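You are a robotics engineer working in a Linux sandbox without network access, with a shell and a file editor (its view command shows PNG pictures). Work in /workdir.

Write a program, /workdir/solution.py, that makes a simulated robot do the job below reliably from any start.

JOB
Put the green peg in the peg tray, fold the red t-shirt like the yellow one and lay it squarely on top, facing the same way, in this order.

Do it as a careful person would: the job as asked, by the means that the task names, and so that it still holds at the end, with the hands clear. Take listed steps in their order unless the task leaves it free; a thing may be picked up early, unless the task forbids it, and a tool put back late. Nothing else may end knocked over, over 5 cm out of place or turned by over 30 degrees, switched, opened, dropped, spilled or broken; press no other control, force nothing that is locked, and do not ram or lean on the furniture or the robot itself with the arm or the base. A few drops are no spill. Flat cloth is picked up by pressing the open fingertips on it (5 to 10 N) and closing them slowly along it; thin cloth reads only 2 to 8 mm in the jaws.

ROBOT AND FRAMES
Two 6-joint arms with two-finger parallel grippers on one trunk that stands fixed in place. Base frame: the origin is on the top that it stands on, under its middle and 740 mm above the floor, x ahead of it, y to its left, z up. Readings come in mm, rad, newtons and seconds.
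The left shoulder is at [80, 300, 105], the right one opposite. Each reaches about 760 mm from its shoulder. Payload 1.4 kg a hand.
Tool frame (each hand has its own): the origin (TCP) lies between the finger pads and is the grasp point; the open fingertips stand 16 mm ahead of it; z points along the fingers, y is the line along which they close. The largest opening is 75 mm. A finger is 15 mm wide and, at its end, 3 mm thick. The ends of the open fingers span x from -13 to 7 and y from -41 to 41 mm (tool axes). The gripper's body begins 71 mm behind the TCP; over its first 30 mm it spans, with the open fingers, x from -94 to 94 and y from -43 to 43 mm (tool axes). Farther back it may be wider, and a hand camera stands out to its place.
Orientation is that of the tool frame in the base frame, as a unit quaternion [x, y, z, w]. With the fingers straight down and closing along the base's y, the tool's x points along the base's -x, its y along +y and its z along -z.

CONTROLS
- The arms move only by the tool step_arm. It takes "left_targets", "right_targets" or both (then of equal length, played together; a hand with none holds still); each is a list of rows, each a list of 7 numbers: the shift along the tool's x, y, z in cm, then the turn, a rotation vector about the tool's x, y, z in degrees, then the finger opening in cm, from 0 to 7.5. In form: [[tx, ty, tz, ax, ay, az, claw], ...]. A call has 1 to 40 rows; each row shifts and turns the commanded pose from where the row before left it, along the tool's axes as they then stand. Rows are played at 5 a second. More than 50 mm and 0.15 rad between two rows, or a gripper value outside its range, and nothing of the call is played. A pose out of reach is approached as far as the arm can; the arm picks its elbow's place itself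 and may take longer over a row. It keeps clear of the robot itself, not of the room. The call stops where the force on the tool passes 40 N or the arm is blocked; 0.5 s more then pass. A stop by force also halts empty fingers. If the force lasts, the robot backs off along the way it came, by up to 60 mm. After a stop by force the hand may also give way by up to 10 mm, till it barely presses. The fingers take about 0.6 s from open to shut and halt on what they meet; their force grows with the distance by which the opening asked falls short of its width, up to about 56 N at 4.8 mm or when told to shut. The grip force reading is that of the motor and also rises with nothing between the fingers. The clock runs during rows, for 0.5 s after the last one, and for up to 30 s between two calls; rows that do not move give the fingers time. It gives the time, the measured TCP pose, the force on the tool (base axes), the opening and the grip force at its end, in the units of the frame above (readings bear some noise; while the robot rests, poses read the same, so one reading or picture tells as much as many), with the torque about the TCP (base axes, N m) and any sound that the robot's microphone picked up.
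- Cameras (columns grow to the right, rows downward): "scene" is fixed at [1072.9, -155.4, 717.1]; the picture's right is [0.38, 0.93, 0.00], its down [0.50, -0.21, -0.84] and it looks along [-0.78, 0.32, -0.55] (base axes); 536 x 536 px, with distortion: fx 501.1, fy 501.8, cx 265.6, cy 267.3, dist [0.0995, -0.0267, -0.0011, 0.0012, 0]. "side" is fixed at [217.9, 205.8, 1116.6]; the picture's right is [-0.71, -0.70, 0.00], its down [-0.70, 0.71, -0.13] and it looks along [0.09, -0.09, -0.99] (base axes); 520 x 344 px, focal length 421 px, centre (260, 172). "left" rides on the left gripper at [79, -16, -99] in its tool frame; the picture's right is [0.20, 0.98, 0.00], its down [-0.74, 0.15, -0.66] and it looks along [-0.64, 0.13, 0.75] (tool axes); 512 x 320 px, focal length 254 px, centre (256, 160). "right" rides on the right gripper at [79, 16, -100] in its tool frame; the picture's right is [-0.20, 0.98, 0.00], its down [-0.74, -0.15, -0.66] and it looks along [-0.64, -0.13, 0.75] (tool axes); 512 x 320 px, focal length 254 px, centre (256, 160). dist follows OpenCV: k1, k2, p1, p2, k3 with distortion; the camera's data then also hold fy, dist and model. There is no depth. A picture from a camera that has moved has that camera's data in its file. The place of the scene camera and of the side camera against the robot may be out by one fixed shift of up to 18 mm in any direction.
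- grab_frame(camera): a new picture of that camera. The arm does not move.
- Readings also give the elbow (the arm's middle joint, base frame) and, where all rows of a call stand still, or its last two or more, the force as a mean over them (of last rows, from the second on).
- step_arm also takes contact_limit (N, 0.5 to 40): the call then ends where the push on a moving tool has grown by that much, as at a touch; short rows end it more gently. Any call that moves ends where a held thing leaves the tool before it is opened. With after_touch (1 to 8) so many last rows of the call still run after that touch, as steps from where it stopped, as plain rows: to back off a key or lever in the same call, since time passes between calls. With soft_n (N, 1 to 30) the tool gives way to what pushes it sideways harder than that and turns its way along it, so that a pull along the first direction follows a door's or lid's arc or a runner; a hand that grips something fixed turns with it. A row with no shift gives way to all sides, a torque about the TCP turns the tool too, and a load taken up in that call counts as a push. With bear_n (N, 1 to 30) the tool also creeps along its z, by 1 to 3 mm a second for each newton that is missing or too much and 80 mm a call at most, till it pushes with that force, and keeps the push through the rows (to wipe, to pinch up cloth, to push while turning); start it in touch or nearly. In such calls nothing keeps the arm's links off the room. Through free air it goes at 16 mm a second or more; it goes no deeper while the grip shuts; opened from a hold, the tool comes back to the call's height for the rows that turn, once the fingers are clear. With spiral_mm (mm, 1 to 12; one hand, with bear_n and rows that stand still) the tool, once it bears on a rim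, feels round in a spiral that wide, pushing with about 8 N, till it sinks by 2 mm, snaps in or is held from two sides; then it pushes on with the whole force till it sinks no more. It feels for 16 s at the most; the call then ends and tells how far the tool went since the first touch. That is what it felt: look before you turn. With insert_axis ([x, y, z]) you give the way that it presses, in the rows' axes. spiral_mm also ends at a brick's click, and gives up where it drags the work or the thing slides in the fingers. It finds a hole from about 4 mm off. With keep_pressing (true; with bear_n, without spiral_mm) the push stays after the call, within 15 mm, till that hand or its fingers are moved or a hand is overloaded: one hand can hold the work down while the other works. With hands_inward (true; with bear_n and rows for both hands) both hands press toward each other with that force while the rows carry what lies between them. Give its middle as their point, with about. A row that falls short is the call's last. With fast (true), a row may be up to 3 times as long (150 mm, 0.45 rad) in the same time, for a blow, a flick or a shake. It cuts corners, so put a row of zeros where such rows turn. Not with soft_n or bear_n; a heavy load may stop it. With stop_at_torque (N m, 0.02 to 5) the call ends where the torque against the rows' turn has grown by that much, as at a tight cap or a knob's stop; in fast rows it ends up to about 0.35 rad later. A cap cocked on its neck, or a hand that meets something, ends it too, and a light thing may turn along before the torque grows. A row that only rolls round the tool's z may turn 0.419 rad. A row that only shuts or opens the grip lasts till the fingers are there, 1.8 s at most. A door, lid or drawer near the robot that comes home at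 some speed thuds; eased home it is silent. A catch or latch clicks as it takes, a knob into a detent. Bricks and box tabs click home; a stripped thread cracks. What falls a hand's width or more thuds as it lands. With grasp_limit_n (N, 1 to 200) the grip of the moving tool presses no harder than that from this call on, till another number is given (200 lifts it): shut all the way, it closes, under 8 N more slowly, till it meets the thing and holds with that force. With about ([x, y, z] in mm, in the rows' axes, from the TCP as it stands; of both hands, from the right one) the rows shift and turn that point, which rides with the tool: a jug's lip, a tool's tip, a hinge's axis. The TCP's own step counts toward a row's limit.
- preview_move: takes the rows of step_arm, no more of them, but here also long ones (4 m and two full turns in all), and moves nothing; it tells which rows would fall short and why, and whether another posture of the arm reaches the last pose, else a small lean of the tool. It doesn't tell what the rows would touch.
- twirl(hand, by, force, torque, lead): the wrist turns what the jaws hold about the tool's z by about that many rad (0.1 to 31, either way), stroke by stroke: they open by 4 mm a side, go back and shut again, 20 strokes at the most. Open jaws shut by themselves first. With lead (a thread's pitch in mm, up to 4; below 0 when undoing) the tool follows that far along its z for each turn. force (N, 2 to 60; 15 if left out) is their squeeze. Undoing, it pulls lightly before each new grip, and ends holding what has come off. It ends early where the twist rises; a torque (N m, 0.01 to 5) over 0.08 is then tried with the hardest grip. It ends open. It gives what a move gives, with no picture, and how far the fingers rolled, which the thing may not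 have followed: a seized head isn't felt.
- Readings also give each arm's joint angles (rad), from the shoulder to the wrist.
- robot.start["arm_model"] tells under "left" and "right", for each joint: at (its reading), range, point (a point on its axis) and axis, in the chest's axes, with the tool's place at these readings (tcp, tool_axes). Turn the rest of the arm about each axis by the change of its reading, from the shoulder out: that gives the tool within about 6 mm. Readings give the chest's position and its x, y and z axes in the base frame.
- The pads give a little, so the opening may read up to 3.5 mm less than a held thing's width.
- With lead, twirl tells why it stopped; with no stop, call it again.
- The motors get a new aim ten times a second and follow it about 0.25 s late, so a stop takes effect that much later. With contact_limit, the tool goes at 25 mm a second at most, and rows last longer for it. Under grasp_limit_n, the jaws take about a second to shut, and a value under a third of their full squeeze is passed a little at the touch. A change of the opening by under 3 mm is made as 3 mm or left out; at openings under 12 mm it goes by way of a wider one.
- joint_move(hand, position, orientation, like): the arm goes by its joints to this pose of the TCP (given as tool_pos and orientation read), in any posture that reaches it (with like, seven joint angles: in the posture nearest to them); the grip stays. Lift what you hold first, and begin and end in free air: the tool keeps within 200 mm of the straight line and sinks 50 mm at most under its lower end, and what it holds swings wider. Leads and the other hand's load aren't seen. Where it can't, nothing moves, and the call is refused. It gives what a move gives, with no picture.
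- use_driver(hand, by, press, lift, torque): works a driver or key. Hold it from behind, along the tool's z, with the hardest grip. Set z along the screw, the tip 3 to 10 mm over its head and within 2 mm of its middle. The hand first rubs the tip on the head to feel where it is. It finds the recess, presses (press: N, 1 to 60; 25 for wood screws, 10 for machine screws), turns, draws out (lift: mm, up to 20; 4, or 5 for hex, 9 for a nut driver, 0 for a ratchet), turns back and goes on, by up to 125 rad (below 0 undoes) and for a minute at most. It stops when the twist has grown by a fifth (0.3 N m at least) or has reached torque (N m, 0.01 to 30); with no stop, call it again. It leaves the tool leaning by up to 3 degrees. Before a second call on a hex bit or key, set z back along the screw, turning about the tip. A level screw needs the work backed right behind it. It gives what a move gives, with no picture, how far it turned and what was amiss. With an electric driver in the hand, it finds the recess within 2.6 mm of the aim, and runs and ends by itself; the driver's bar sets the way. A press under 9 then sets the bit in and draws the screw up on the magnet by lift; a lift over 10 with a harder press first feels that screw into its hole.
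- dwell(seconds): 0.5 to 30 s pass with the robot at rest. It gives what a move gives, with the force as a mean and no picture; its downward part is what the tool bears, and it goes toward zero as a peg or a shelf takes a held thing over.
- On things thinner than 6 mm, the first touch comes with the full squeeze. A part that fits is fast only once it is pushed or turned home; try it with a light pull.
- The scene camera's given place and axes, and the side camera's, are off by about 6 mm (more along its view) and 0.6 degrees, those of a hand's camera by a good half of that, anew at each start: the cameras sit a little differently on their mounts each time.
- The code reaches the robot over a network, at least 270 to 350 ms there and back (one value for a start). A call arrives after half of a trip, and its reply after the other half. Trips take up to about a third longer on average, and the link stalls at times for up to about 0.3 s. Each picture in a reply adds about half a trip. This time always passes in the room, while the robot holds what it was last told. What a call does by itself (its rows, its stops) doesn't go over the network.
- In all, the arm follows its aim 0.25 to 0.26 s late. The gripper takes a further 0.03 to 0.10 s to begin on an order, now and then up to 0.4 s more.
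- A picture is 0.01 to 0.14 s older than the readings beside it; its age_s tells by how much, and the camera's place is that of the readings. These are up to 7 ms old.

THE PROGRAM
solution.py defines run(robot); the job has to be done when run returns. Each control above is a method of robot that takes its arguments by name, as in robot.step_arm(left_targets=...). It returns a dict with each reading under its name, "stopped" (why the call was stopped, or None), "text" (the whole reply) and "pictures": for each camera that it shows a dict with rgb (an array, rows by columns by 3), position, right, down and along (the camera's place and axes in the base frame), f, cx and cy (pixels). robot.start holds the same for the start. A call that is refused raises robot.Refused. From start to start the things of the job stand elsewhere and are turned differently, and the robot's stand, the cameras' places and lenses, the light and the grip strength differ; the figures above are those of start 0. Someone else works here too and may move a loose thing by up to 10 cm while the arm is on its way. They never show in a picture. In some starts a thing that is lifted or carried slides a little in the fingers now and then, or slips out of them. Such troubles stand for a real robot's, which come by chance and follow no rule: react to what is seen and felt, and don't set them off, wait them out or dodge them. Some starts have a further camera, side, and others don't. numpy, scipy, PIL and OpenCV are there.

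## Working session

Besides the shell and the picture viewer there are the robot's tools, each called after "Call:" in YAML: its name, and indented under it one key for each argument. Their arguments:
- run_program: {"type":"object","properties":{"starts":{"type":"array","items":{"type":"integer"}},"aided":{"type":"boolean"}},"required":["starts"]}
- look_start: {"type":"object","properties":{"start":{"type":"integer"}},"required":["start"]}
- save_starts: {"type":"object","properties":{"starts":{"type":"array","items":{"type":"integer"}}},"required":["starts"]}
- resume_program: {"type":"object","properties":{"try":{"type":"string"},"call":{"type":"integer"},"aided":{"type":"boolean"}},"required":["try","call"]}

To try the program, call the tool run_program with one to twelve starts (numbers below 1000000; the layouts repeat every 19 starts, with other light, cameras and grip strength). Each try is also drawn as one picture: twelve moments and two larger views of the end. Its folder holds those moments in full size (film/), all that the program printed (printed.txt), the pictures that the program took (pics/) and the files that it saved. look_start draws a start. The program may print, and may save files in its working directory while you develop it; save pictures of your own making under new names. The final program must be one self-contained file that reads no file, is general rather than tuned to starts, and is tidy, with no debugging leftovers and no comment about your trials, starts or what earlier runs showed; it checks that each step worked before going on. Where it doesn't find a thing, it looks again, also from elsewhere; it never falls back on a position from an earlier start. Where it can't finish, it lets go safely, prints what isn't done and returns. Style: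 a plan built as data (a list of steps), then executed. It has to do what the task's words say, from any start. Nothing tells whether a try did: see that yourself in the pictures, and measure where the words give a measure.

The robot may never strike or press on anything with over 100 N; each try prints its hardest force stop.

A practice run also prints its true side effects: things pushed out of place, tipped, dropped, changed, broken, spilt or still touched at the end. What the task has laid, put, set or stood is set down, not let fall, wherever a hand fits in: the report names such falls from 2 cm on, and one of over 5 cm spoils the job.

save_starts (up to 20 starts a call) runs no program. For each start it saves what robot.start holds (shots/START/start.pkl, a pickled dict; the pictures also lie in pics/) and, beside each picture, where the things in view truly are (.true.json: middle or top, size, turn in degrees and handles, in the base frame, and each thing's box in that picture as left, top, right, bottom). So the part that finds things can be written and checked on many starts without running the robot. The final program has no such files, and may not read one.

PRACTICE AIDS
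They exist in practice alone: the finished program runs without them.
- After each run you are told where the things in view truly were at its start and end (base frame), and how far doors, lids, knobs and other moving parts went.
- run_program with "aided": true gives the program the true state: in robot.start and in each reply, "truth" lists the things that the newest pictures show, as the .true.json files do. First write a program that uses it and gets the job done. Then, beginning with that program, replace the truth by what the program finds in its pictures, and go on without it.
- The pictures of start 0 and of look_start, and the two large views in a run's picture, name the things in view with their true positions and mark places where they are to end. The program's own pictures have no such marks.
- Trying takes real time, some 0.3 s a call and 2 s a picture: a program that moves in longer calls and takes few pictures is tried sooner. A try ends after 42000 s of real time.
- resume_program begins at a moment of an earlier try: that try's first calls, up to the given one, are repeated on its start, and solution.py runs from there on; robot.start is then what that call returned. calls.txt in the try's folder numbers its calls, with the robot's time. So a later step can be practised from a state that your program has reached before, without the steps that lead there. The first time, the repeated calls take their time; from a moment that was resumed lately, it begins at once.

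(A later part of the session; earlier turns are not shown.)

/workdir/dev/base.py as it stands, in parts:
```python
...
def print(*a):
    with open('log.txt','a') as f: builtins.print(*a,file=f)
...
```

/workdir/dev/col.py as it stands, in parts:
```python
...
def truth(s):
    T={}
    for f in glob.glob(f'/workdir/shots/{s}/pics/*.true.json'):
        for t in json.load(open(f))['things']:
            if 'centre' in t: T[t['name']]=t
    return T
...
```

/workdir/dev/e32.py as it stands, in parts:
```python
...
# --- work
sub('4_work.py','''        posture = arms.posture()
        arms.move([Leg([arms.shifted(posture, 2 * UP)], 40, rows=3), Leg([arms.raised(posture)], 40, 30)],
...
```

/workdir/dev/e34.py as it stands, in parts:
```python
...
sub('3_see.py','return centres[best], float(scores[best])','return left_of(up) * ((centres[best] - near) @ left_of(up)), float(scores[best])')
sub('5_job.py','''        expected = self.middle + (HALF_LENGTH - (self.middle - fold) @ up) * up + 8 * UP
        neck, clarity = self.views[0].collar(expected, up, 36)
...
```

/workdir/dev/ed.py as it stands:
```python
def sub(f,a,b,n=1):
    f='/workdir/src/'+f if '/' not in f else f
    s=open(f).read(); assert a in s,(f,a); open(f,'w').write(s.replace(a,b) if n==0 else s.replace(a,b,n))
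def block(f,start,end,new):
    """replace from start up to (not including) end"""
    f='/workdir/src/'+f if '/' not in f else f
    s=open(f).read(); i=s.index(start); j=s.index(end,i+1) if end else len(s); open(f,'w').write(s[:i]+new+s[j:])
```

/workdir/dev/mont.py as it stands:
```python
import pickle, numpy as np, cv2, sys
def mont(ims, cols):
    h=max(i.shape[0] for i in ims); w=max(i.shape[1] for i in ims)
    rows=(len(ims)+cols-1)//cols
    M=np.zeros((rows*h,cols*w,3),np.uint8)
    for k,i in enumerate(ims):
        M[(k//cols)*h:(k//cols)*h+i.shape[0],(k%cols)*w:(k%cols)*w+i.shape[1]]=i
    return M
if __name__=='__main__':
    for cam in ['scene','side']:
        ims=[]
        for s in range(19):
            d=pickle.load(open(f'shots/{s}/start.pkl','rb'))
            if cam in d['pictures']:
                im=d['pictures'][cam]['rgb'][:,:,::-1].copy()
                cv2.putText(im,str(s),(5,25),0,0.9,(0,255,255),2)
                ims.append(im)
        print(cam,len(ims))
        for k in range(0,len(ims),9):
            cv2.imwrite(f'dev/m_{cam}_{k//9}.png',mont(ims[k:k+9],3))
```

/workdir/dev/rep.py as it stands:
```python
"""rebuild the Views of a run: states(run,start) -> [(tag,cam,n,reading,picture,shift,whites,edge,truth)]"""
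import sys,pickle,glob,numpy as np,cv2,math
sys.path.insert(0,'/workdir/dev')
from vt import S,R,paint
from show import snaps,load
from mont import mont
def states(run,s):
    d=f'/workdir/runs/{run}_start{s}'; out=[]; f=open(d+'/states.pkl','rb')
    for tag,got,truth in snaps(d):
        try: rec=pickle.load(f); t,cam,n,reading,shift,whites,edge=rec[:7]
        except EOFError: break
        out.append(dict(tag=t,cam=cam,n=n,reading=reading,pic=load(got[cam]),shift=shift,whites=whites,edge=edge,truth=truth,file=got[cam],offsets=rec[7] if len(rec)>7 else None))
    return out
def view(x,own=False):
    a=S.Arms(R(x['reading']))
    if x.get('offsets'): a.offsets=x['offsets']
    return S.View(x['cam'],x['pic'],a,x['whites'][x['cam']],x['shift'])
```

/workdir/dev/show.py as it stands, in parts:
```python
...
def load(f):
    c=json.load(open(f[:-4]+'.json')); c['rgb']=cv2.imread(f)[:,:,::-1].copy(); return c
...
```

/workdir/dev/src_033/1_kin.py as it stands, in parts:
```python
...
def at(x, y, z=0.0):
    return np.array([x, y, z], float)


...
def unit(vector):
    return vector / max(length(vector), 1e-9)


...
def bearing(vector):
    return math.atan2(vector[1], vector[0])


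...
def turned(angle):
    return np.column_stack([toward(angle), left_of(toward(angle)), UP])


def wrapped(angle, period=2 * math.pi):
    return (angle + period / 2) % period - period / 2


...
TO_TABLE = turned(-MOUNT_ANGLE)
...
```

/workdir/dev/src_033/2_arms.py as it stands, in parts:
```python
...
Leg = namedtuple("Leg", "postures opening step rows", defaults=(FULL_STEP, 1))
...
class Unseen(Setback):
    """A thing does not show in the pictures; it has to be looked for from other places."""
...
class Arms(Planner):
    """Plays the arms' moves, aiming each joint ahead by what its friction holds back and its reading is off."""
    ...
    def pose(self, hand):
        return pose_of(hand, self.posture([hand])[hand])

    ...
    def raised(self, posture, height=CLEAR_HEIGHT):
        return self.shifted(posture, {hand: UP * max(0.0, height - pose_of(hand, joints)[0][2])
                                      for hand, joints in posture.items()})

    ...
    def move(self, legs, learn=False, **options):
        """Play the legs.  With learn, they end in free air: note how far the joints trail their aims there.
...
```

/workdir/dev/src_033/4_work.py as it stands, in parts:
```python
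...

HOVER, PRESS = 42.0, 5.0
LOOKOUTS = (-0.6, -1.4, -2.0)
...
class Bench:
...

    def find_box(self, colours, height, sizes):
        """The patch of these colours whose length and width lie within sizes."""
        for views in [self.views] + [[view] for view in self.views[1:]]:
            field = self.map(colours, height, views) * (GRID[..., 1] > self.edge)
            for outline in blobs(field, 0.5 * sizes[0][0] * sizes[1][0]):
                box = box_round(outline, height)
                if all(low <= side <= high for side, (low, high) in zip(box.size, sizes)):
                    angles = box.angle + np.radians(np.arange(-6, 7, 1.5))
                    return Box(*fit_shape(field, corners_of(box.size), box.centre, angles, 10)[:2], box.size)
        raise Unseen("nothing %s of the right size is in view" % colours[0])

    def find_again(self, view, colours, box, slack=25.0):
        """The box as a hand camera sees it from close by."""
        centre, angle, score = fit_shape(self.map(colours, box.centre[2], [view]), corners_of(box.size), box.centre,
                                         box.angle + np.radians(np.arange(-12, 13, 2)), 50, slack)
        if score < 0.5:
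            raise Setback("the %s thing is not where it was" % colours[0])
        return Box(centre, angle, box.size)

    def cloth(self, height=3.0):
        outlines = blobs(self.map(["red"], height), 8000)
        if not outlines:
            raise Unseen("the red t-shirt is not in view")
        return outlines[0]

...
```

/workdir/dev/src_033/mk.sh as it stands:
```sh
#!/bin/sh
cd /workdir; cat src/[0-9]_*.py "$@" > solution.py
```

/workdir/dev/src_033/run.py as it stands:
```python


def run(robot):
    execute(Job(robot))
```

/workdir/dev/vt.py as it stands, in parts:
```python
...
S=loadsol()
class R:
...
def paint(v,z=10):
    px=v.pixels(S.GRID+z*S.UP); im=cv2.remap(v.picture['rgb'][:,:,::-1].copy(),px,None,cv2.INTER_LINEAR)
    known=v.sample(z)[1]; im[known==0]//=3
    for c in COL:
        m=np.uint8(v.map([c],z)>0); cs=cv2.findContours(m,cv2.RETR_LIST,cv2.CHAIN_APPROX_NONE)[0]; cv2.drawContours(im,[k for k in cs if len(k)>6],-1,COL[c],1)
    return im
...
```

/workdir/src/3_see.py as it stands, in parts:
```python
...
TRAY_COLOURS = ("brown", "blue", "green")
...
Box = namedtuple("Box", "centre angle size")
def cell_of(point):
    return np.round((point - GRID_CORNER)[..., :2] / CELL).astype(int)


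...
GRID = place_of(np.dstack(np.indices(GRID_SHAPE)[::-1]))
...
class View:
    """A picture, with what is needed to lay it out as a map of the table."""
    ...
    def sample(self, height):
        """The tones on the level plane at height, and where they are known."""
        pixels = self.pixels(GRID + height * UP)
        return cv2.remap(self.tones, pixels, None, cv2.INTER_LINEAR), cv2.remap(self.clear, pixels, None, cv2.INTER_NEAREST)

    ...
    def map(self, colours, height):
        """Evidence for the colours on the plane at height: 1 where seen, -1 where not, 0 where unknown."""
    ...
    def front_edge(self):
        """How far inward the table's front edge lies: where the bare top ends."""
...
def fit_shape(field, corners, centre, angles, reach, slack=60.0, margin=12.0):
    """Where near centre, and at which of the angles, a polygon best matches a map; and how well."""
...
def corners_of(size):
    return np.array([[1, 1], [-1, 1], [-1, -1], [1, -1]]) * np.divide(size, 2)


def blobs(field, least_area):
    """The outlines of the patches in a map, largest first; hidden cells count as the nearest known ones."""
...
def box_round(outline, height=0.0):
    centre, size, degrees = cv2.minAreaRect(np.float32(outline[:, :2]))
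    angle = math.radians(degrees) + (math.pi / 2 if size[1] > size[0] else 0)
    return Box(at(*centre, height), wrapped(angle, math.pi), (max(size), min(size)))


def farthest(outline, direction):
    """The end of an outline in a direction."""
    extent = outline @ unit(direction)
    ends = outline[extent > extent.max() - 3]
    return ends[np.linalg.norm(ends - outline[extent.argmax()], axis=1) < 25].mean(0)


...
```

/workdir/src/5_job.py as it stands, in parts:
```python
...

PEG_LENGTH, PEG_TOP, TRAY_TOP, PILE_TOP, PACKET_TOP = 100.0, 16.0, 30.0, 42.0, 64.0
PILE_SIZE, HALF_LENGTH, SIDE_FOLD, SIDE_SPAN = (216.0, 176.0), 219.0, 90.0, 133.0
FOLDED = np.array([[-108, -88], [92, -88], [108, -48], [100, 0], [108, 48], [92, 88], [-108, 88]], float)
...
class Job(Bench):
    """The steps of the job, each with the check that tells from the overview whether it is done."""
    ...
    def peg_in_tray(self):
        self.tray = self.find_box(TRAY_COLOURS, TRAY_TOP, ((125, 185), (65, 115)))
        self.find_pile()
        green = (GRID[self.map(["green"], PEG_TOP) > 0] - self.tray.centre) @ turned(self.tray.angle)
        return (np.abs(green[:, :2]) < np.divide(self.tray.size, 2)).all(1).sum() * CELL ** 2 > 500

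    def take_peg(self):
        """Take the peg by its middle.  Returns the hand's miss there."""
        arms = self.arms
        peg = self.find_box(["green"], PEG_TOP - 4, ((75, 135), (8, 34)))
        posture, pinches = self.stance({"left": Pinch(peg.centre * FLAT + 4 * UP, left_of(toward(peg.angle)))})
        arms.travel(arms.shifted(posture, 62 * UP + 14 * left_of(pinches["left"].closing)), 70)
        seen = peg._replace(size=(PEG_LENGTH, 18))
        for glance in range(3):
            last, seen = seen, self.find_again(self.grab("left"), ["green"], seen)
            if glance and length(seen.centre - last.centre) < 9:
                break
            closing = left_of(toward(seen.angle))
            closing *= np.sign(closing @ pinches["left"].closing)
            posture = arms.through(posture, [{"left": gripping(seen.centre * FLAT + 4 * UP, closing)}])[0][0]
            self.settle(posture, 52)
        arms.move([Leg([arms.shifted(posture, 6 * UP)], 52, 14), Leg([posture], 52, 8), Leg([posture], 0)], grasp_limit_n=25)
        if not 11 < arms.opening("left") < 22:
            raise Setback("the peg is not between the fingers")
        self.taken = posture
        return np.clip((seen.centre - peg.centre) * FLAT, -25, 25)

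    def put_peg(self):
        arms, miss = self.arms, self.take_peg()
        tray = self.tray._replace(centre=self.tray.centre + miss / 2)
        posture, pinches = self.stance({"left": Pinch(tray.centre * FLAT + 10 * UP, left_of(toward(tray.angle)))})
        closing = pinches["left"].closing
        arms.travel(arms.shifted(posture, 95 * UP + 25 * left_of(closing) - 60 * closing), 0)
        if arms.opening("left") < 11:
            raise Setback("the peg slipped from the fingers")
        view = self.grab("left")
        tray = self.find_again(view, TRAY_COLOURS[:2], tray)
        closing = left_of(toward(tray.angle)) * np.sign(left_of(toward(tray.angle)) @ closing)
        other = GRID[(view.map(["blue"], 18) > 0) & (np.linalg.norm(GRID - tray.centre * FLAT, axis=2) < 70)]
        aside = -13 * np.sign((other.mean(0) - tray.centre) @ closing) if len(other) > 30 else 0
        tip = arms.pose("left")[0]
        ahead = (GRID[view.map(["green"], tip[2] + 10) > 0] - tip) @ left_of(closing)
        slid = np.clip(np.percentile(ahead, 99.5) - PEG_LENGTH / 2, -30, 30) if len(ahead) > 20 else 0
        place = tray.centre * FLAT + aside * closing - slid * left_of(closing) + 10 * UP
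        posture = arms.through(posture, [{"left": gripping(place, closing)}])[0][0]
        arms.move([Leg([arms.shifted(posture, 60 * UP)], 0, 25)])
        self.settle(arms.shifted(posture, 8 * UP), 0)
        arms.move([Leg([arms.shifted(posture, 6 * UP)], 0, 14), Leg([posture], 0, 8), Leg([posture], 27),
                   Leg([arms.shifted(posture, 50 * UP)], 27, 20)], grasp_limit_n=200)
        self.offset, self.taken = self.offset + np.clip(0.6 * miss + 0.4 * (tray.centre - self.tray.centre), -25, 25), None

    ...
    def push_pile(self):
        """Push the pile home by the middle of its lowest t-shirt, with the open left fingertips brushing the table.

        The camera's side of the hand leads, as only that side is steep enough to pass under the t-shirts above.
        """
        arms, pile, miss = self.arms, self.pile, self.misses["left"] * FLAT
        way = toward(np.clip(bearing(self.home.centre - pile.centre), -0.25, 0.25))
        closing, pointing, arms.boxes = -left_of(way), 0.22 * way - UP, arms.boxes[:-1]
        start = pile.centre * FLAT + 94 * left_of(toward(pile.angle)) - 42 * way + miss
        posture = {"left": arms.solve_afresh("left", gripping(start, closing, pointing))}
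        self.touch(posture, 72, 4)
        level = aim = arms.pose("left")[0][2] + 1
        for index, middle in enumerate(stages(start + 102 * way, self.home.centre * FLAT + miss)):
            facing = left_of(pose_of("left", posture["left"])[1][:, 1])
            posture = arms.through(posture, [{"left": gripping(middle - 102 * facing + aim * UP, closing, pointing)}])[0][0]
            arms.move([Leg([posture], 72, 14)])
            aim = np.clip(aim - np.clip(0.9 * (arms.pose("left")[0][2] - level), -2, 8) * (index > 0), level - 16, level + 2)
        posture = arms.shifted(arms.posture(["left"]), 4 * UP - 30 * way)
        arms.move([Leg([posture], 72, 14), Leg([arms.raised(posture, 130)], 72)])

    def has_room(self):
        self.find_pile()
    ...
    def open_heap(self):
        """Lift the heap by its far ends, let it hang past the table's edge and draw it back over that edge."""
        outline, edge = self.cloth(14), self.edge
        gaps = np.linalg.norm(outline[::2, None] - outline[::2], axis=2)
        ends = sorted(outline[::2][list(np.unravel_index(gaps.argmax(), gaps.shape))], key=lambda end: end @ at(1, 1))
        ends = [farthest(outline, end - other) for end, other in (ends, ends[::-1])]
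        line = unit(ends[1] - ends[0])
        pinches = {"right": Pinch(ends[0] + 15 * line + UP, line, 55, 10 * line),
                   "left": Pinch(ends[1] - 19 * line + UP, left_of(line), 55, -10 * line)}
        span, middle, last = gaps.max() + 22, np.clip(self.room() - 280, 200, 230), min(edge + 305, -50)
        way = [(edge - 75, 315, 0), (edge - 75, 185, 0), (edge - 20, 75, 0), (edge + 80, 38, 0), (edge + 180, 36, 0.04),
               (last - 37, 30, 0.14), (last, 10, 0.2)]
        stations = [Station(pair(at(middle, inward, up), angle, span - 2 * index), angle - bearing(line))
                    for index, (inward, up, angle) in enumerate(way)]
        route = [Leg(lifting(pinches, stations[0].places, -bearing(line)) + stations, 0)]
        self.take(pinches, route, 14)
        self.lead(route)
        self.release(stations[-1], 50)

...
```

```bash
cd /workdir && cat > dev/t26.py <<'EOF'
import sys,re; sys.path.insert(0,'/workdir/dev')
from rep import *
np.set_printoptions(precision=1,suppress=True,linewidth=200)
out=[]
for d in sorted(glob.glob('/workdir/runs/0[23][2346]_start*')):
    run,s=d.split('/')[-1].split('_start')
    if run not in ('026','033','024','022'): continue
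    X=[x for x in states(run,s) if x['tag']=='put_peg']
    L=[x for x in X if x['cam']=='left']; 
    if len(L)<3 or X[-1]['cam']=='left': continue
    T=X[-1]['truth']; tr,pg=T['peg tray'],T['green peg']
    c=S.TO_TABLE@tr['centre']; a=math.radians(tr['yaw']-45); F=S.turned(a)
    x=L[-1]; v=view(x); tip=S.Arms(R(x['reading'])).pose('left')[0]
    if tip[2]>150: continue
    if (v.position-c)@F[:,1]<0: F=S.turned(a+math.pi)
    res=(S.TO_TABLE@pg['centre']-c)@F
    e=[]
    for size,hs in (((154,89.5),(30,)),((150,85),(30,)),((150,85),(0,30))):
        f=np.min([v.map(S.TRAY_COLOURS[:2],h) for h in hs],0)
        cc,aa,sc=S.fit_shape(f,S.corners_of(size),c,a+np.radians(np.arange(-12,13,2)),50,25.); e.append(np.r_[((cc-c)@F)[:2],sc*100])
    print(run,s,'peg in tray',res,round(math.degrees(S.wrapped(math.radians(pg['yaw']-tr['yaw']),math.pi))),'cam',((v.position-c)@F),*e)
    out.append(np.r_[res,np.concatenate(e)])
out=np.array(out); print(out.mean(0)); print(out.std(0))
EOF
python3 dev/t26.py
```

```text
022 131 peg in tray [ 5.2 18.3 -2. ] -1 cam [110.8  68.9 202.4] [ 0.1  1.9 61.5] [ 2.2 -1.5 67.4] [-3.3 -0.2 55.4]
022 134 peg in tray [-3.1 16.9 -2. ] 2 cam [ 99.9  77.4 201.6] [-4.9  5.  64. ] [-2.9  3.1 68.3] [-6.9  1.  57. ]
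022 136 peg in tray [ 3.6 16.6 -2. ] -2 cam [107.   78.8 207.9] [ 2.8  1.9 63.9] [ 5.6  1.5 61.4] [ 2.4 -0.9 57.6]
022 137 peg in tray [-2.  10.1 -2. ] 4 cam [110.4  81.1 202.2] [-8.  -4.4 66.8] [-6.3 -8.6 69.5] [-12.1  -6.1  60.5]
022 138 peg in tray [ 5.8 17.9 -2. ] -2 cam [ 96.8  80.4 202.8] [ 6.   5.9 78.2] [ 7.7  4.9 82.1] [ 4.9  4.2 75.1]
022 139 peg in tray [-5.9 19.4 -2. ] 1 cam [127.6  75.2 195.8] [ 3.6  3.2 64.4] [ 6.3  2.4 65.4] [ 0.1  1.2 58.2]
022 140 peg in tray [ 2.4 10.2 -2. ] 0 cam [114.8  76.4 207.6] [ 7.4 -6.8 79. ] [ 9.3 -6.3 83.4] [ 3.  -5.9 76.2]
022 141 peg in tray [-3.8 15.8 -2. ] 0 cam [114.1  66.6 204.7] [-1.8  2.9 61.6] [-1.2  1.  60.1] [-5.6  1.8 49.1]
022 142 peg in tray [-8.8  6.7 -2. ] -9 cam [130.1  66.9 184. ] [-7.  -5.7 60.4] [-2.2 -8.7 64. ] [-14.3  -9.5  53.8]
022 144 peg in tray [-0.4 18.4 -2. ] 3 cam [108.6  81.7 204.2] [-1.5 -0.8 86.1] [ 1.  -2.1 79.3] [-4.7 -3.9 84.3]
022 146 peg in tray [-0.5 14.  -2. ] 4 cam [111.7  74.  203.6] [-5.3  6.5 59.3] [-2.2  4.  65.5] [-9.   1.9 55.1]
022 157 peg in tray [ 2.2 11.9 -2. ] -3 cam [104.5  82.3 206.7] [ 6.7  3.1 73.7] [ 7.3  0.4 75.8] [ 4.6 -0.3 68.9]
024 100 peg in tray [-2.9 11.6 -2. ] -2 cam [ 86.   77.6 204.6] [-0.5  2.8 69.2] [ 3.9  2.5 70.4] [-4.3  0.4 64.7]
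024 119 peg in tray [ 4.9 13.6 -2. ] -1 cam [100.2  70.5 206.3] [ 8.   9.3 66.8] [11.5  7.3 71.5] [ 4.3  6.9 57.9]
024 125 peg in tray [-2.7 16.2 -2. ] 1 cam [109.6  79.2 205. ] [-4.5  2.4 66.3] [-3.4 -1.4 78.7] [-7.2 -2.6 63.1]
024 127 peg in tray [ 0.4 15.1 -2. ] -2 cam [111.5  77.7 207.3] [-6.8  7.8 59.9] [-3.7  5.3 65.4] [-10.6   3.1  56.7]
024 136 peg in tray [ 1.7 16.9 -2. ] -3 cam [106.4  78.4 208.3] [ 2.8  1.9 63.5] [ 5.6  1.5 61. ] [ 2.4 -0.9 57.3]
024 138 peg in tray [ 5.3 11.6 -2. ] -1 cam [ 96.7  79.5 205. ] [ 6.   5.9 76.8] [ 7.7  4.9 81.5] [ 4.9  4.2 73.6]
024 174 peg in tray [ 0.7 19.1 -2. ] 1 cam [115.2  75.4 204.3] [ 5.   7.8 63.3] [ 7.5  4.6 60.8] [ 3.5  6.6 55.7]
024 176 peg in tray [ 5.1  8.5 -2. ] -2 cam [104.7  83.8 206.8] [11.8  0.1 76.1] [12.5 -2.7 76.9] [10.8 -1.7 71.3]
024 195 peg in tray [ 8.  17.5 -2. ] -3 cam [ 99.7  77.8 203.5] [ 7.7  4.9 69.7] [10.4  5.5 73.7] [ 7.7  4.9 65.1]
024 214 peg in tray [ 5.3 15.8 -2. ] 0 cam [107.2  80.3 207. ] [ 9.7  8.3 66.3] [10.4  5.5 70.3] [ 7.7  4.9 61.8]
024 233 peg in tray [ 2.4 10.9 -2. ] -1 cam [ 99.2  76.3 203.5] [ 7.3  0.4 72.3] [ 8.4  2.1 72.8] [ 7.3  0.4 64.6]
026 247 peg in tray [-13.7  17.7  -2. ] -1 cam [118.9  78.9 195.3] [-1.5  1.1 73.3] [ 0.6 -0.8 79.6] [-5.4 -1.1 65.6]
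026 248 peg in tray [ 1.  21.2 -2. ] -1 cam [107.   71.6 202.1] [-2.2  3.8 64.9] [-0.2  1.8 65.4] [-4.2  1.7 57.4]
026 250 peg in tray [ 3.4 21.7 -2. ] 1 cam [114.6  73.3 201.7] [-1.3  9.5 63.3] [-0.1  7.9 63.3] [-5.7  8.8 54.7]
026 251 peg in tray [ 0.2 18.4 -2. ] 1 cam [111.8  70.6 201.2] [ 4.5 -7.6 79.2] [ 6.3 -9.8 87.8] [ 2.3 -9.5 73. ]
026 252 peg in tray [-4.8 11.2 -2. ] 2 cam [ 95.6  89.3 203.4] [-11.5  11.7  65.5] [-9.1  8.  71.3] [-13.6   8.3  61.5]
026 253 peg in tray [-6.3 10.3 -2. ] 0 cam [131.2  82.1 196.4] [ 2.9  7.7 61.4] [ 3.9  5.9 66.9] [-4.1  3.9 55.8]
026 254 peg in tray [-1.3 15.8 -2. ] -3 cam [116.5  76.  207.2] [ 6.5 19.8 60.4] [ 7.5 16.  63.2] [ 3.1 16.9 52.9]
026 255 peg in tray [-7.9 14.7 -2. ] 0 cam [109.5  70.4 200.4] [ 4.3 -3.7 73.4] [ 6.8 -5.  78. ] [ 2.9 -6.1 64.3]
026 256 peg in tray [-1.5 12.7 -2. ] 0 cam [134.9  64.9 194.5] [ 19.1 -12.   66.8] [ 21.5 -13.5  69.5] [ 13.2 -13.4  59.6]
026 258 peg in tray [ 2.  8. -2.] 0 cam [110.6  76.5 207. ] [ 3.  -1.5 69.5] [ 4.1 -5.4 71. ] [ 1.6 -4.  64.1]
026 263 peg in tray [-0.5 18.4 -2. ] 3 cam [103.6  70.7 203.8] [ 5.5 -1.8 72.8] [ 7.5 -1.9 77.1] [ 3.4 -3.7 66.7]
026 271 peg in tray [ 3.1 19.5 -2. ] 2 cam [104.4  75.6 205.1] [-6.7 14.6 63. ] [-5.  13.6 67.2] [-9.4 13.9 54.3]
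033 421 peg in tray [-1.9 15.4 -2. ] -4 cam [108.7  80.  198.7] [-1.5  8.7 63.2] [ 0.9  5.5 62.7] [-3.1  7.5 55.5]
033 422 peg in tray [-6.3  9.1 -2. ] 3 cam [101.9  68.4 204.1] [ 7.8 -7.8 63.5] [  7.5 -11.8  69.8] [  5.5 -11.6  59.5]
033 423 peg in tray [-0.7 19.4 -2. ] 5 cam [101.4  79.3 205.9] [-4.1 11.1 63.5] [-2.4 10.1 70.7] [-6.1  7.7 60. ]
033 424 peg in tray [-6.7 15.6 -2. ] 0 cam [124.1  85.2 193.6] [ 2.   9.4 62.5] [ 3.9  5.9 69.2] [-3.3  6.6 58.2]
033 426 peg in tray [-3.2 18.9 -2. ] 1 cam [110.   72.1 201.4] [ 2.1 -0.9 64.5] [ 4.6 -2.2 67.3] [ 0.8 -3.3 56.3]
033 429 peg in tray [-0.6 11.6 -2. ] -2 cam [112.4  65.  203.5] [ 6.8 -0.4 64.7] [ 9.9 -3.6 59. ] [ 5.5 -2.9 56.8]
033 431 peg in tray [-2.8  7.7 -2. ] 0 cam [104.2  68.5 204.6] [ 1.8 -6.9 68.2] [ 4.7 -6.7 77.6] [ 0.3 -5.7 63.3]
033 433 peg in tray [-5.6 17.6 -2. ] 1 cam [ 95.5  82.3 196.5] [ 2.7 -5.6 87.3] [ 2.7 -5.6 83.9] [ 1.6 -8.2 79.8]
033 434 peg in tray [-10.6  28.2  -1. ] 1 cam [105.6  86.4 202.4] [-2.4  1.2 85.3] [-0.4  1.1 87.1] [-4.5 -0.7 76.7]
033 435 peg in tray [-2.5 16.9 -2. ] -1 cam [112.3  74.1 205.4] [ 7.2 -5.4 64.5] [ 8.3 -7.1 70.2] [ 5.5 -6.5 58.6]
033 436 peg in tray [-18.7  26.6  10. ] -1 cam [102.4  67.9 201.4] [-0.7  4.8 65.2] [ 0.5  3.2 64.1] [-4.   2.5 55.2]
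[-1.4 15.4 -1.7  1.9  2.5 68.2  3.9  0.7 71.  -0.7  0.2 62. ]
[5.3 4.6 1.8 5.9 6.5 7.1 5.7 6.3 7.4 6.4 6.3 7.8]
```

```bash
cd /workdir && cat > dev/e35.py <<'EOF'
import sys; sys.path.insert(0,'/workdir/dev')
from ed import *
block('4_work.py','    def find_box(','    def find_again(','''    def find_box(self, colours, heights, size):
        """The thing of these colours and about this length and width.  Its footprint is what shows at both heights."""
        for views in [self.views] + [[view] for view in self.views[1:]]:
            field = np.min([self.map(colours, height, views) for height in heights], 0) * (GRID[..., 1] > self.edge)
            for outline in blobs(field, 0.3 * size[0] * size[1]):
                box = box_round(outline, max(heights))
                if np.allclose(box.size, size, 0.12, 13):
                    angles = box.angle + np.radians(np.arange(-6, 7, 1.5))
                    return Box(*fit_shape(field, corners_of(size), box.centre, angles, 16)[:2], size)
        raise Unseen("nothing %s of the right size is in view" % colours[0])

''')
sub('4_work.py','if score < 0.5:','if score < 0.45:')
sub('5_job.py','PEG_LENGTH, PEG_TOP, TRAY_TOP, PILE_TOP, PACKET_TOP = 100.0, 16.0, 30.0, 42.0, 64.0\nPILE_SIZE, HALF_LENGTH, SIDE_FOLD, SIDE_SPAN = (216.0, 176.0), 219.0, 90.0, 133.0',
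 'PEG_SIZE, TRAY_SIZE, PILE_SIZE = (100.0, 18.0), (150.0, 85.0), (216.0, 176.0)\nPEG_TOP, TRAY_TOP, PILE_TOP, PACKET_TOP = 16.0, 30.0, 42.0, 64.0\nHALF_LENGTH, SIDE_FOLD, SIDE_SPAN = 219.0, 90.0, 133.0')
sub('5_job.py','self.find_box(TRAY_COLOURS, TRAY_TOP, ((125, 185), (65, 115)))','self.find_box(TRAY_COLOURS, (0, TRAY_TOP), TRAY_SIZE)')
sub('5_job.py','peg = self.find_box(["green"], PEG_TOP - 4, ((75, 135), (8, 34)))','peg = seen = self.find_box(["green"], (6, PEG_TOP - 4), PEG_SIZE)')
sub('5_job.py','        seen = peg._replace(size=(PEG_LENGTH, 18))\n','')
sub('5_job.py','PEG_LENGTH / 2','PEG_SIZE[0] / 2')
sub('5_job.py','''        arms.move([Leg([posture], 72, 14), Leg([arms.raised(posture, 130)], 72)])
''','''        arms.move([Leg([posture], 72, 14), Leg([arms.raised(posture, 130)], 72)])
        self.pile = self.home
''')
EOF
python3 dev/e35.py && src/mk.sh src/run.py && cat > dev/t25.py <<'EOF'
import sys,pickle,math,numpy as np,cv2,glob
sys.path.insert(0,'/workdir/dev')
from vt import S,R
from col import truth
from multiprocessing import Pool
STARTS=sorted(int(d.split('/')[-1]) for d in glob.glob('/workdir/shots/*'))
def one(s):
    d=pickle.load(open(f'/workdir/shots/{s}/start.pkl','rb')); T=truth(s); out=[]
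    for cam in ('side','scene'):
        job=S.Job(R(d)); job.views=[S.View(cam,d['pictures'][cam],job.arms)]; job.edge=job.views[0].front_edge()
        for name,col,h,sizes in (('peg tray',S.TRAY_COLOURS,(0,30.),S.TRAY_SIZE),('green peg',['green'],(6,12.),S.PEG_SIZE)):
            if name not in T: continue
            t=T[name]; c=S.TO_TABLE@t['centre']
            known=job.views[0].sample(h[1])[1]; cell=S.cell_of(c); k=known[max(0,cell[1]-35):cell[1]+35,max(0,cell[0]-35):cell[0]+35].mean()
            try:
                b=job.find_box(col,h,sizes); out.append((s,cam,name,k,*(b.centre-c)[:2],math.degrees(S.wrapped(b.angle-math.radians(t['yaw']-45),math.pi))))
            except S.Unseen: out.append((s,cam,name,k,*[np.nan]*3))
    return out
if __name__=='__main__':
    rows=sum(Pool(2).map(one,STARTS),[])
    np.set_printoptions(precision=1,suppress=True,linewidth=200)
    for cam in ('side','scene'):
        for name in ('peg tray','green peg'):
            rs=[r for r in rows if r[1:3]==(cam,name)]; a=np.array([r[3:] for r in rs]); ok=a[~np.isnan(a[:,1])]
            print(cam,name,'n',len(a),'found',len(ok),'mean',ok[:,1:].mean(0),'sd',ok[:,1:].std(0),'min',ok[:,1:].min(0),'max',ok[:,1:].max(0))
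            print('   lost',[(r[0],round(r[3],2)) for r in rs if np.isnan(r[4])],'far',[(r[0],round(r[3],2),round(r[4]),round(r[5])) for r in rs if math.hypot(r[4],r[5])>32])
EOF
python3 dev/t25.py
```

```text
side peg tray n 91 found 76 mean [ 1.9  1.6 -0. ] sd [9.1 8.2 2. ] min [-15.1 -15.3  -6.5] max [22.9 20.1 14.1]
   lost [(1, np.float64(0.85)), (16, np.float64(0.03)), (20, np.float64(0.21)), (24, np.float64(0.89)), (32, np.float64(0.07)), (35, np.float64(0.07)), (36, np.float64(0.16)), (100, np.float64(0.91)), (176, np.float64(0.24)), (214, np.float64(0.16)), (1042, np.float64(0.04)), (1043, np.float64(0.55)), (77773, np.float64(0.84)), (88883, np.float64(0.09)), (612345, np.float64(0.98))] far []
side green peg n 91 found 91 mean [-2.3 -1.1 -0.2] sd [9.2 8.2 1.1] min [-23.2 -18.5  -2.6] max [17.7 19.7  2.4]
   lost [] far []
scene peg tray n 91 found 81 mean [-1.9  6.9 -0.1] sd [10.5 14.8  1.3] min [-26.  -23.4  -3.4] max [29.9 60.6  3.3]
   lost [(11, np.float64(0.83)), (17, np.float64(0.42)), (21, np.float64(0.99)), (119, np.float64(0.4)), (174, np.float64(0.81)), (195, np.float64(0.95)), (1046, np.float64(0.69)), (1049, np.float64(0.96)), (1052, np.float64(0.15)), (44449, np.float64(0.16))] far [(0, np.float64(1.0), -13, 31), (28, np.float64(1.0), 2, 54), (125, np.float64(0.93), 2, 36), (789019, np.float64(1.0), 8, 61), (890121, np.float64(1.0), -4, 34)]
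scene green peg n 91 found 87 mean [-10.2   6.4  -0.2] sd [34.2 33.1  2.8] min [-307.3  -25.2  -24. ] max [ 27.2 288.1   4.4]
   lost [(17, np.float64(0.33)), (24, np.float64(0.39)), (567895, np.float64(0.3)), (901233, np.float64(0.79))] far [(6, np.float64(1.0), -29, 19), (28, np.float64(1.0), -11, 39), (125, np.float64(1.0), -18, 36), (1047, np.float64(1.0), -32, -2), (1053, np.float64(0.88), -307, 288), (1054, np.float64(1.0), -29, 13), (789019, np.float64(0.93), -7, 41)]
```

```bash
cd /workdir && cat > dev/t27.py <<'EOF'
import sys,pickle,math,numpy as np,cv2,glob
sys.path.insert(0,'/workdir/dev')
from vt import S,R,paint
from col import truth
from mont import mont
STARTS=sorted(int(d.split('/')[-1]) for d in glob.glob('/workdir/shots/*'))
def ends_of(outline):
    gaps = np.linalg.norm(outline[::2, None] - outline[::2], axis=2)
    ends = sorted(outline[::2][list(np.unravel_index(gaps.argmax(), gaps.shape))], key=lambda end: end @ S.at(1, 1))
    return [S.farthest(outline, end - other) for end, other in (ends, ends[::-1])]
np.set_printoptions(precision=0,suppress=True,linewidth=200)
res={'side':[],'scene':[]}; ims=[]
for s in STARTS[:45]:
    d=pickle.load(open(f'/workdir/shots/{s}/start.pkl','rb')); T=truth(s); t=T['red t-shirt']; oc=np.array(t['own_corners']); A=S.unit((S.TO_TABLE@(oc[3]-oc[2]))*S.FLAT); c=S.TO_TABLE@t['centre']; F=S.turned(S.bearing(A))
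    for cam in res:
        job=S.Job(R(d)); job.views=[S.View(cam,d['pictures'][cam],job.arms)]; job.edge=job.views[0].front_edge()
        try: o=job.cloth(14)
        except S.Unseen: continue
        k=job.views[0].sample(14)[1]; cell=S.cell_of(c+np.array([[-150,35,0],[115,15,0],[-20,-100,0],[0,80,0]])@F.T); kk=k[cell[:,1],cell[:,0]].mean()
        e=[((p-c)@F)[:2] for p in ends_of(o)]
        res[cam].append((s,kk,*e[0],*e[1],math.degrees(S.bearing(((job.views[0].position-c)@F))),math.degrees(math.asin(-S.unit(c-job.views[0].position)[2]))))
for cam in res:
    a=np.array([r for r in res[cam] if r[1]==1]); print(cam,len(res[cam]),len(a)); print(a[:,[0,2,3,4,5,6,7]] if cam=='scene' else (a.mean(0),a.std(0)))
EOF
python3 dev/t27.py
```

```text
side 45 20
(array([  29.,    1., -131.,   37.,  133.,   20.,   68.,   77.]), array([29.,  0.,  9.,  9., 13., 12., 78.,  5.]))
scene 45 17
[[   0. -132.   57.  138.   62. -115.   41.]
 [   3. -137.   44.  122.  -32. -112.   49.]
 [   4. -150.   49.  134.   67.  -46.   37.]
 [   5. -114.    4.  139.  -17.  -83.   36.]
 [   7. -140.   46.  129.   57. -112.   35.]
 [  11.  -67.  -75.  118.  118.  -96.   42.]
 [  14.  -94.  112.  100.  -59.  -73.   35.]
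 [  15. -142.   41.  124.   37. -103.   43.]
 [  18. -126.   10.  117.   -5.  -56.   56.]
 [  23. -140.   35.  115.    9.  -52.   53.]
 [  25. -152.   23.  110.   11. -105.   56.]
 [  26. -139.   44.  126.   44. -106.   43.]
 [  27. -132.   24.  127.   13.  -87.   45.]
 [  34. -137.   44.  122.   29.  -75.   58.]
 [  38. -129.   40.  140.   35. -109.   42.]
 [ 103. -132.   56.  128.   33.  -47.   49.]
 [ 119. -121.   47.  153.   39. -137.   54.]]
```

```bash
cd /workdir && cat > dev/t28.py <<'EOF'
import sys,pickle,math,numpy as np,cv2,glob
sys.path.insert(0,'/workdir/dev')
from vt import S,R,paint
from col import truth
from mont import mont
ims=[]
for a in sys.argv[1:]:
    s,cam=a.split(':'); s=int(s)
    d=pickle.load(open(f'/workdir/shots/{s}/start.pkl','rb')); v=S.View(cam,d['pictures'][cam],S.Arms(R(d)))
    im=paint(v,15)[::-1].copy(); cv2.putText(im,a,(5,20),0,0.7,(0,255,255),2); ims.append(im[:,:500])
cv2.imwrite('/workdir/dev/o.png',mont(ims,3))
EOF
python3 dev/t28.py 612345:side 100:side 24:side 1053:scene 14:scene 11:scene
```

```text
(no output)
```

View /workdir/dev/o.png

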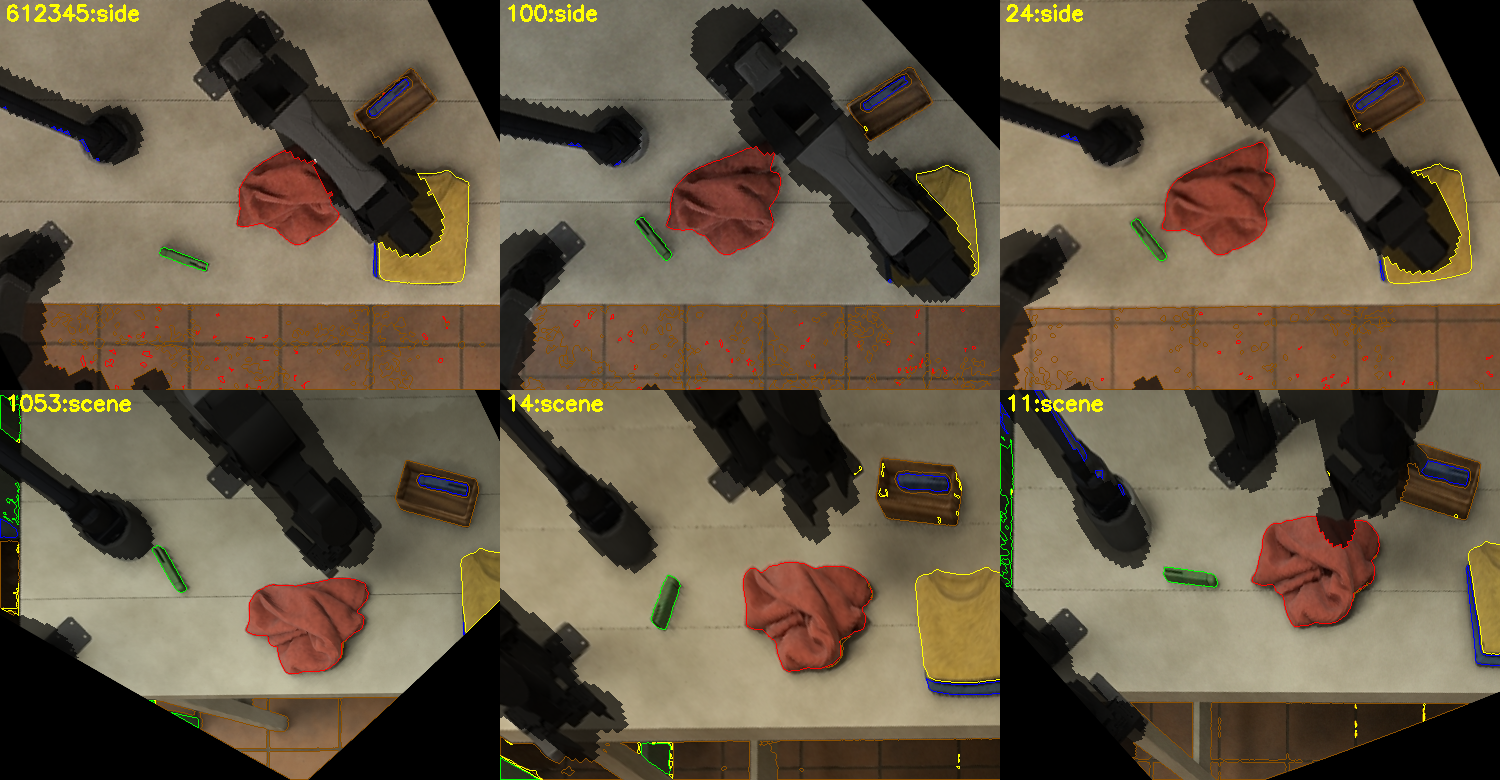

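```bash
cd /workdir && cat > dev/t27.py <<'EOF'
import sys,pickle,math,numpy as np,cv2,glob
sys.path.insert(0,'/workdir/dev')
from vt import S,R,paint
from col import truth
from multiprocessing import Pool
STARTS=sorted(int(d.split('/')[-1]) for d in glob.glob('/workdir/shots/*'))
def far2(outline):
    gaps = np.linalg.norm(outline[::2, None] - outline[::2], axis=2)
    return sorted(outline[::2][list(np.unravel_index(gaps.argmax(), gaps.shape))], key=lambda end: end @ S.at(1, 1))
def ends_of(outline,foot):
    ends=far2(foot); return [S.farthest(outline, end - other) for end, other in (ends, ends[::-1])]
np.set_printoptions(precision=0,suppress=True,linewidth=200)
def one(s):
    d=pickle.load(open(f'/workdir/shots/{s}/start.pkl','rb')); T=truth(s); t=T['red t-shirt']; oc=np.array(t['own_corners']); A=S.unit((S.TO_TABLE@(oc[3]-oc[2]))*S.FLAT); c=S.TO_TABLE@t['centre']; F=S.turned(S.bearing(A)); out=[]
    for cam in ('side','scene'):
        job=S.Job(R(d)); job.views=[S.View(cam,d['pictures'][cam],job.arms)]; job.edge=job.views[0].front_edge()
        k=job.views[0].sample(14)[1]; cell=S.cell_of(c+np.array([[-140,35,0],[120,15,0],[-20,-100,0],[0,90,0],[80,80,0],[-80,80,0]])@F.T)
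        if k[cell[:,1],cell[:,0]].mean()<1: continue
        o=job.cloth(14); M={h:job.map(['red'],h) for h in (0,4,8,14,20,26,34)}
        f=lambda a,b:S.blobs(np.minimum(M[a],M[b]),8000)[0]
        V={'old':(o,o),'0-20':(f(0,20),)*2,'0-26':(f(0,26),)*2,'4-20':(f(4,20),)*2,'14|0-26':(o,f(0,26)),'14|0-34':(o,f(0,34)),'8-20|0-34':(f(8,20),f(0,34))}
        for n,(a,b) in V.items():
            cc=S.blobs(np.minimum(M[8],M[26]),8000)[0].mean(0)
            e=[((p-c)@F)[:2] for p in ends_of(a,b)]; out.append((s,cam,n,*e[0],*e[1],math.degrees(math.asin(-S.unit(c-job.views[0].position)[2]))))
    return out
if __name__=='__main__':
    rows=sum(Pool(2).map(one,STARTS),[])
    for cam in ('side','scene'):
        for n in dict.fromkeys(r[2] for r in rows):
            rs=[r for r in rows if r[1:3]==(cam,n)]; a=np.array([r[3:7] for r in rs]); err=np.maximum(np.hypot(a[:,0]+131,a[:,1]-37),np.hypot(a[:,2]-133,a[:,3]-20))
            print(cam,n,len(a),'med',np.median(a,0),'sd',a.std(0),'bad',[(r[0],round(e),round(r[7])) for r,e in zip(rs,err) if e>50])
EOF
python3 dev/t27.py
```

```text
side old 37 med [-129.   40.  131.   21.] sd [ 9.  8. 14. 12.] bad [(55559, 53, 80)]
side 0-20 37 med [-127.   39.  129.   21.] sd [ 9.  8. 13. 13.] bad [(1041, 55, 71)]
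side 0-26 37 med [-126.   39.  129.   18.] sd [ 9.  8. 12. 12.] bad [(1041, 55, 71)]
side 4-20 37 med [-128.   39.  129.   20.] sd [ 9.  8. 13. 13.] bad [(1041, 56, 71)]
side 14|0-26 37 med [-129.   40.  130.   20.] sd [ 9.  8. 15. 14.] bad [(1041, 54, 71), (55559, 53, 80)]
side 14|0-34 37 med [-129.   40.  130.   20.] sd [ 9.  8. 15. 14.] bad [(1041, 54, 71), (55559, 53, 80)]
side 8-20|0-34 37 med [-128.   39.  130.   21.] sd [ 9.  8. 13. 13.] bad [(1041, 54, 71)]
scene old 32 med [-132.   38.  125.   17.] sd [15. 34. 14. 35.] bad [(3, 53, 49), (14, 85, 35), (174, 82, 54), (176, 96, 36), (1044, 71, 45), (1046, 104, 45), (1052, 59, 47), (789019, 59, 37)]
scene 0-20 32 med [-123.   39.  124.   21.] sd [11. 23. 14. 20.] bad [(176, 87, 36), (1044, 68, 45)]
scene 0-26 32 med [-120.   36.  121.   20.] sd [11. 22. 13. 18.] bad [(176, 78, 36), (1044, 66, 45)]
scene 4-20 32 med [-125.   37.  124.   20.] sd [10. 24. 14. 21.] bad [(176, 88, 36), (1044, 68, 45)]
scene 14|0-26 32 med [-132.   38.  126.   17.] sd [12. 26. 13. 28.] bad [(3, 51, 49), (174, 81, 54), (176, 94, 36), (1044, 70, 45), (1052, 58, 47), (789019, 53, 37)]
scene 14|0-34 32 med [-132.   38.  126.   17.] sd [12. 26. 13. 28.] bad [(3, 53, 49), (174, 81, 54), (176, 94, 36), (1044, 70, 45), (1052, 58, 47), (789019, 52, 37)]
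scene 8-20|0-34 32 med [-126.   36.  124.   18.] sd [10. 24. 13. 22.] bad [(3, 55, 49), (176, 86, 36), (1044, 68, 45)]
```

```bash
cd /workdir && cat > dev/e36.py <<'EOF'
import sys; sys.path.insert(0,'/workdir/dev')
from ed import *
block('4_work.py','    def find_box(','                box = box_round(','''    def footprint(self, colours, heights, views=None):
        """What the maps of all the heights show alike, which leaves out the flanks of a thing seen at a slant."""
        return np.min([self.map(colours, height, views) for height in heights], 0)

    def find_box(self, colours, heights, size):
        """The thing of these colours that has about this length and width."""
        for views in [self.views] + [[view] for view in self.views[1:]]:
            field = self.footprint(colours, heights, views) * (GRID[..., :2] > (LEFT_END, self.edge)).all(2)
            for outline in blobs(field, 0.3 * size[0] * size[1]):
''')
sub('4_work.py','''    def cloth(self, height=3.0):
        outlines = blobs(self.map(["red"], height), 8000)''','''    def cloth(self, *heights):
        outlines = blobs(self.footprint(["red"], heights or [3]), 8000)''')
sub('4_work.py','HOVER, PRESS = 42.0, 5.0','HOVER, PRESS, LEFT_END = 42.0, 5.0, -170.0')
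sub('5_job.py','outline, edge = self.cloth(14), self.edge','outline, edge = self.cloth(2, 20), self.edge')
sub('5_job.py','ends[0] + 15 * line','ends[0] + 14 * line')
sub('5_job.py','ends[1] - 19 * line','ends[1] - 18 * line')
sub('5_job.py','gaps.max() + 22,','gaps.max() + 25,')
EOF
python3 dev/e36.py && src/mk.sh src/dbg.py dev/r21.py && (python3 dev/fake2.py $(seq 0 9) > /tmp/f1.txt 2>&1; python3 dev/fake2.py $(seq 10 18) >> /tmp/f1.txt 2>&1); grep "WARN\|SETB\|SHORT\|Not done\|Error" /tmp/f1.txt | cut -c1-200 | head -20; grep -c "^Done" /tmp/f1.txt; src/mk.sh src/run.py; python3 dev/t25.py | cut -c1-260 | grep -v lost
```

```text
WARN open_heap OWN right [  22.2 -287.7  122.3]
19
side peg tray n 91 found 76 mean [ 1.9  1.6 -0. ] sd [9.1 8.2 2. ] min [-15.1 -15.3  -6.5] max [22.9 20.1 14.1]
side green peg n 91 found 91 mean [-2.3 -1.1 -0.2] sd [9.2 8.2 1.1] min [-23.2 -18.5  -2.6] max [17.7 19.7  2.4]
scene peg tray n 91 found 81 mean [-1.9  6.9 -0.1] sd [10.5 14.8  1.3] min [-26.  -23.4  -3.4] max [29.9 60.6  3.3]
scene green peg n 91 found 87 mean [-6.5  3.1  0.1] sd [12.  13.1  1.2] min [-32.3 -25.2  -3.4] max [27.2 40.9  4.4]
```

```bash
cd /workdir && cp -r src dev/src_034 && python3 -c "import ast;ast.parse(open('solution.py').read())" && tail -5 solution.py
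```

```text
    print("\n".join(undone.values()) or "Done.")


def run(robot):
    execute(Job(robot))
```

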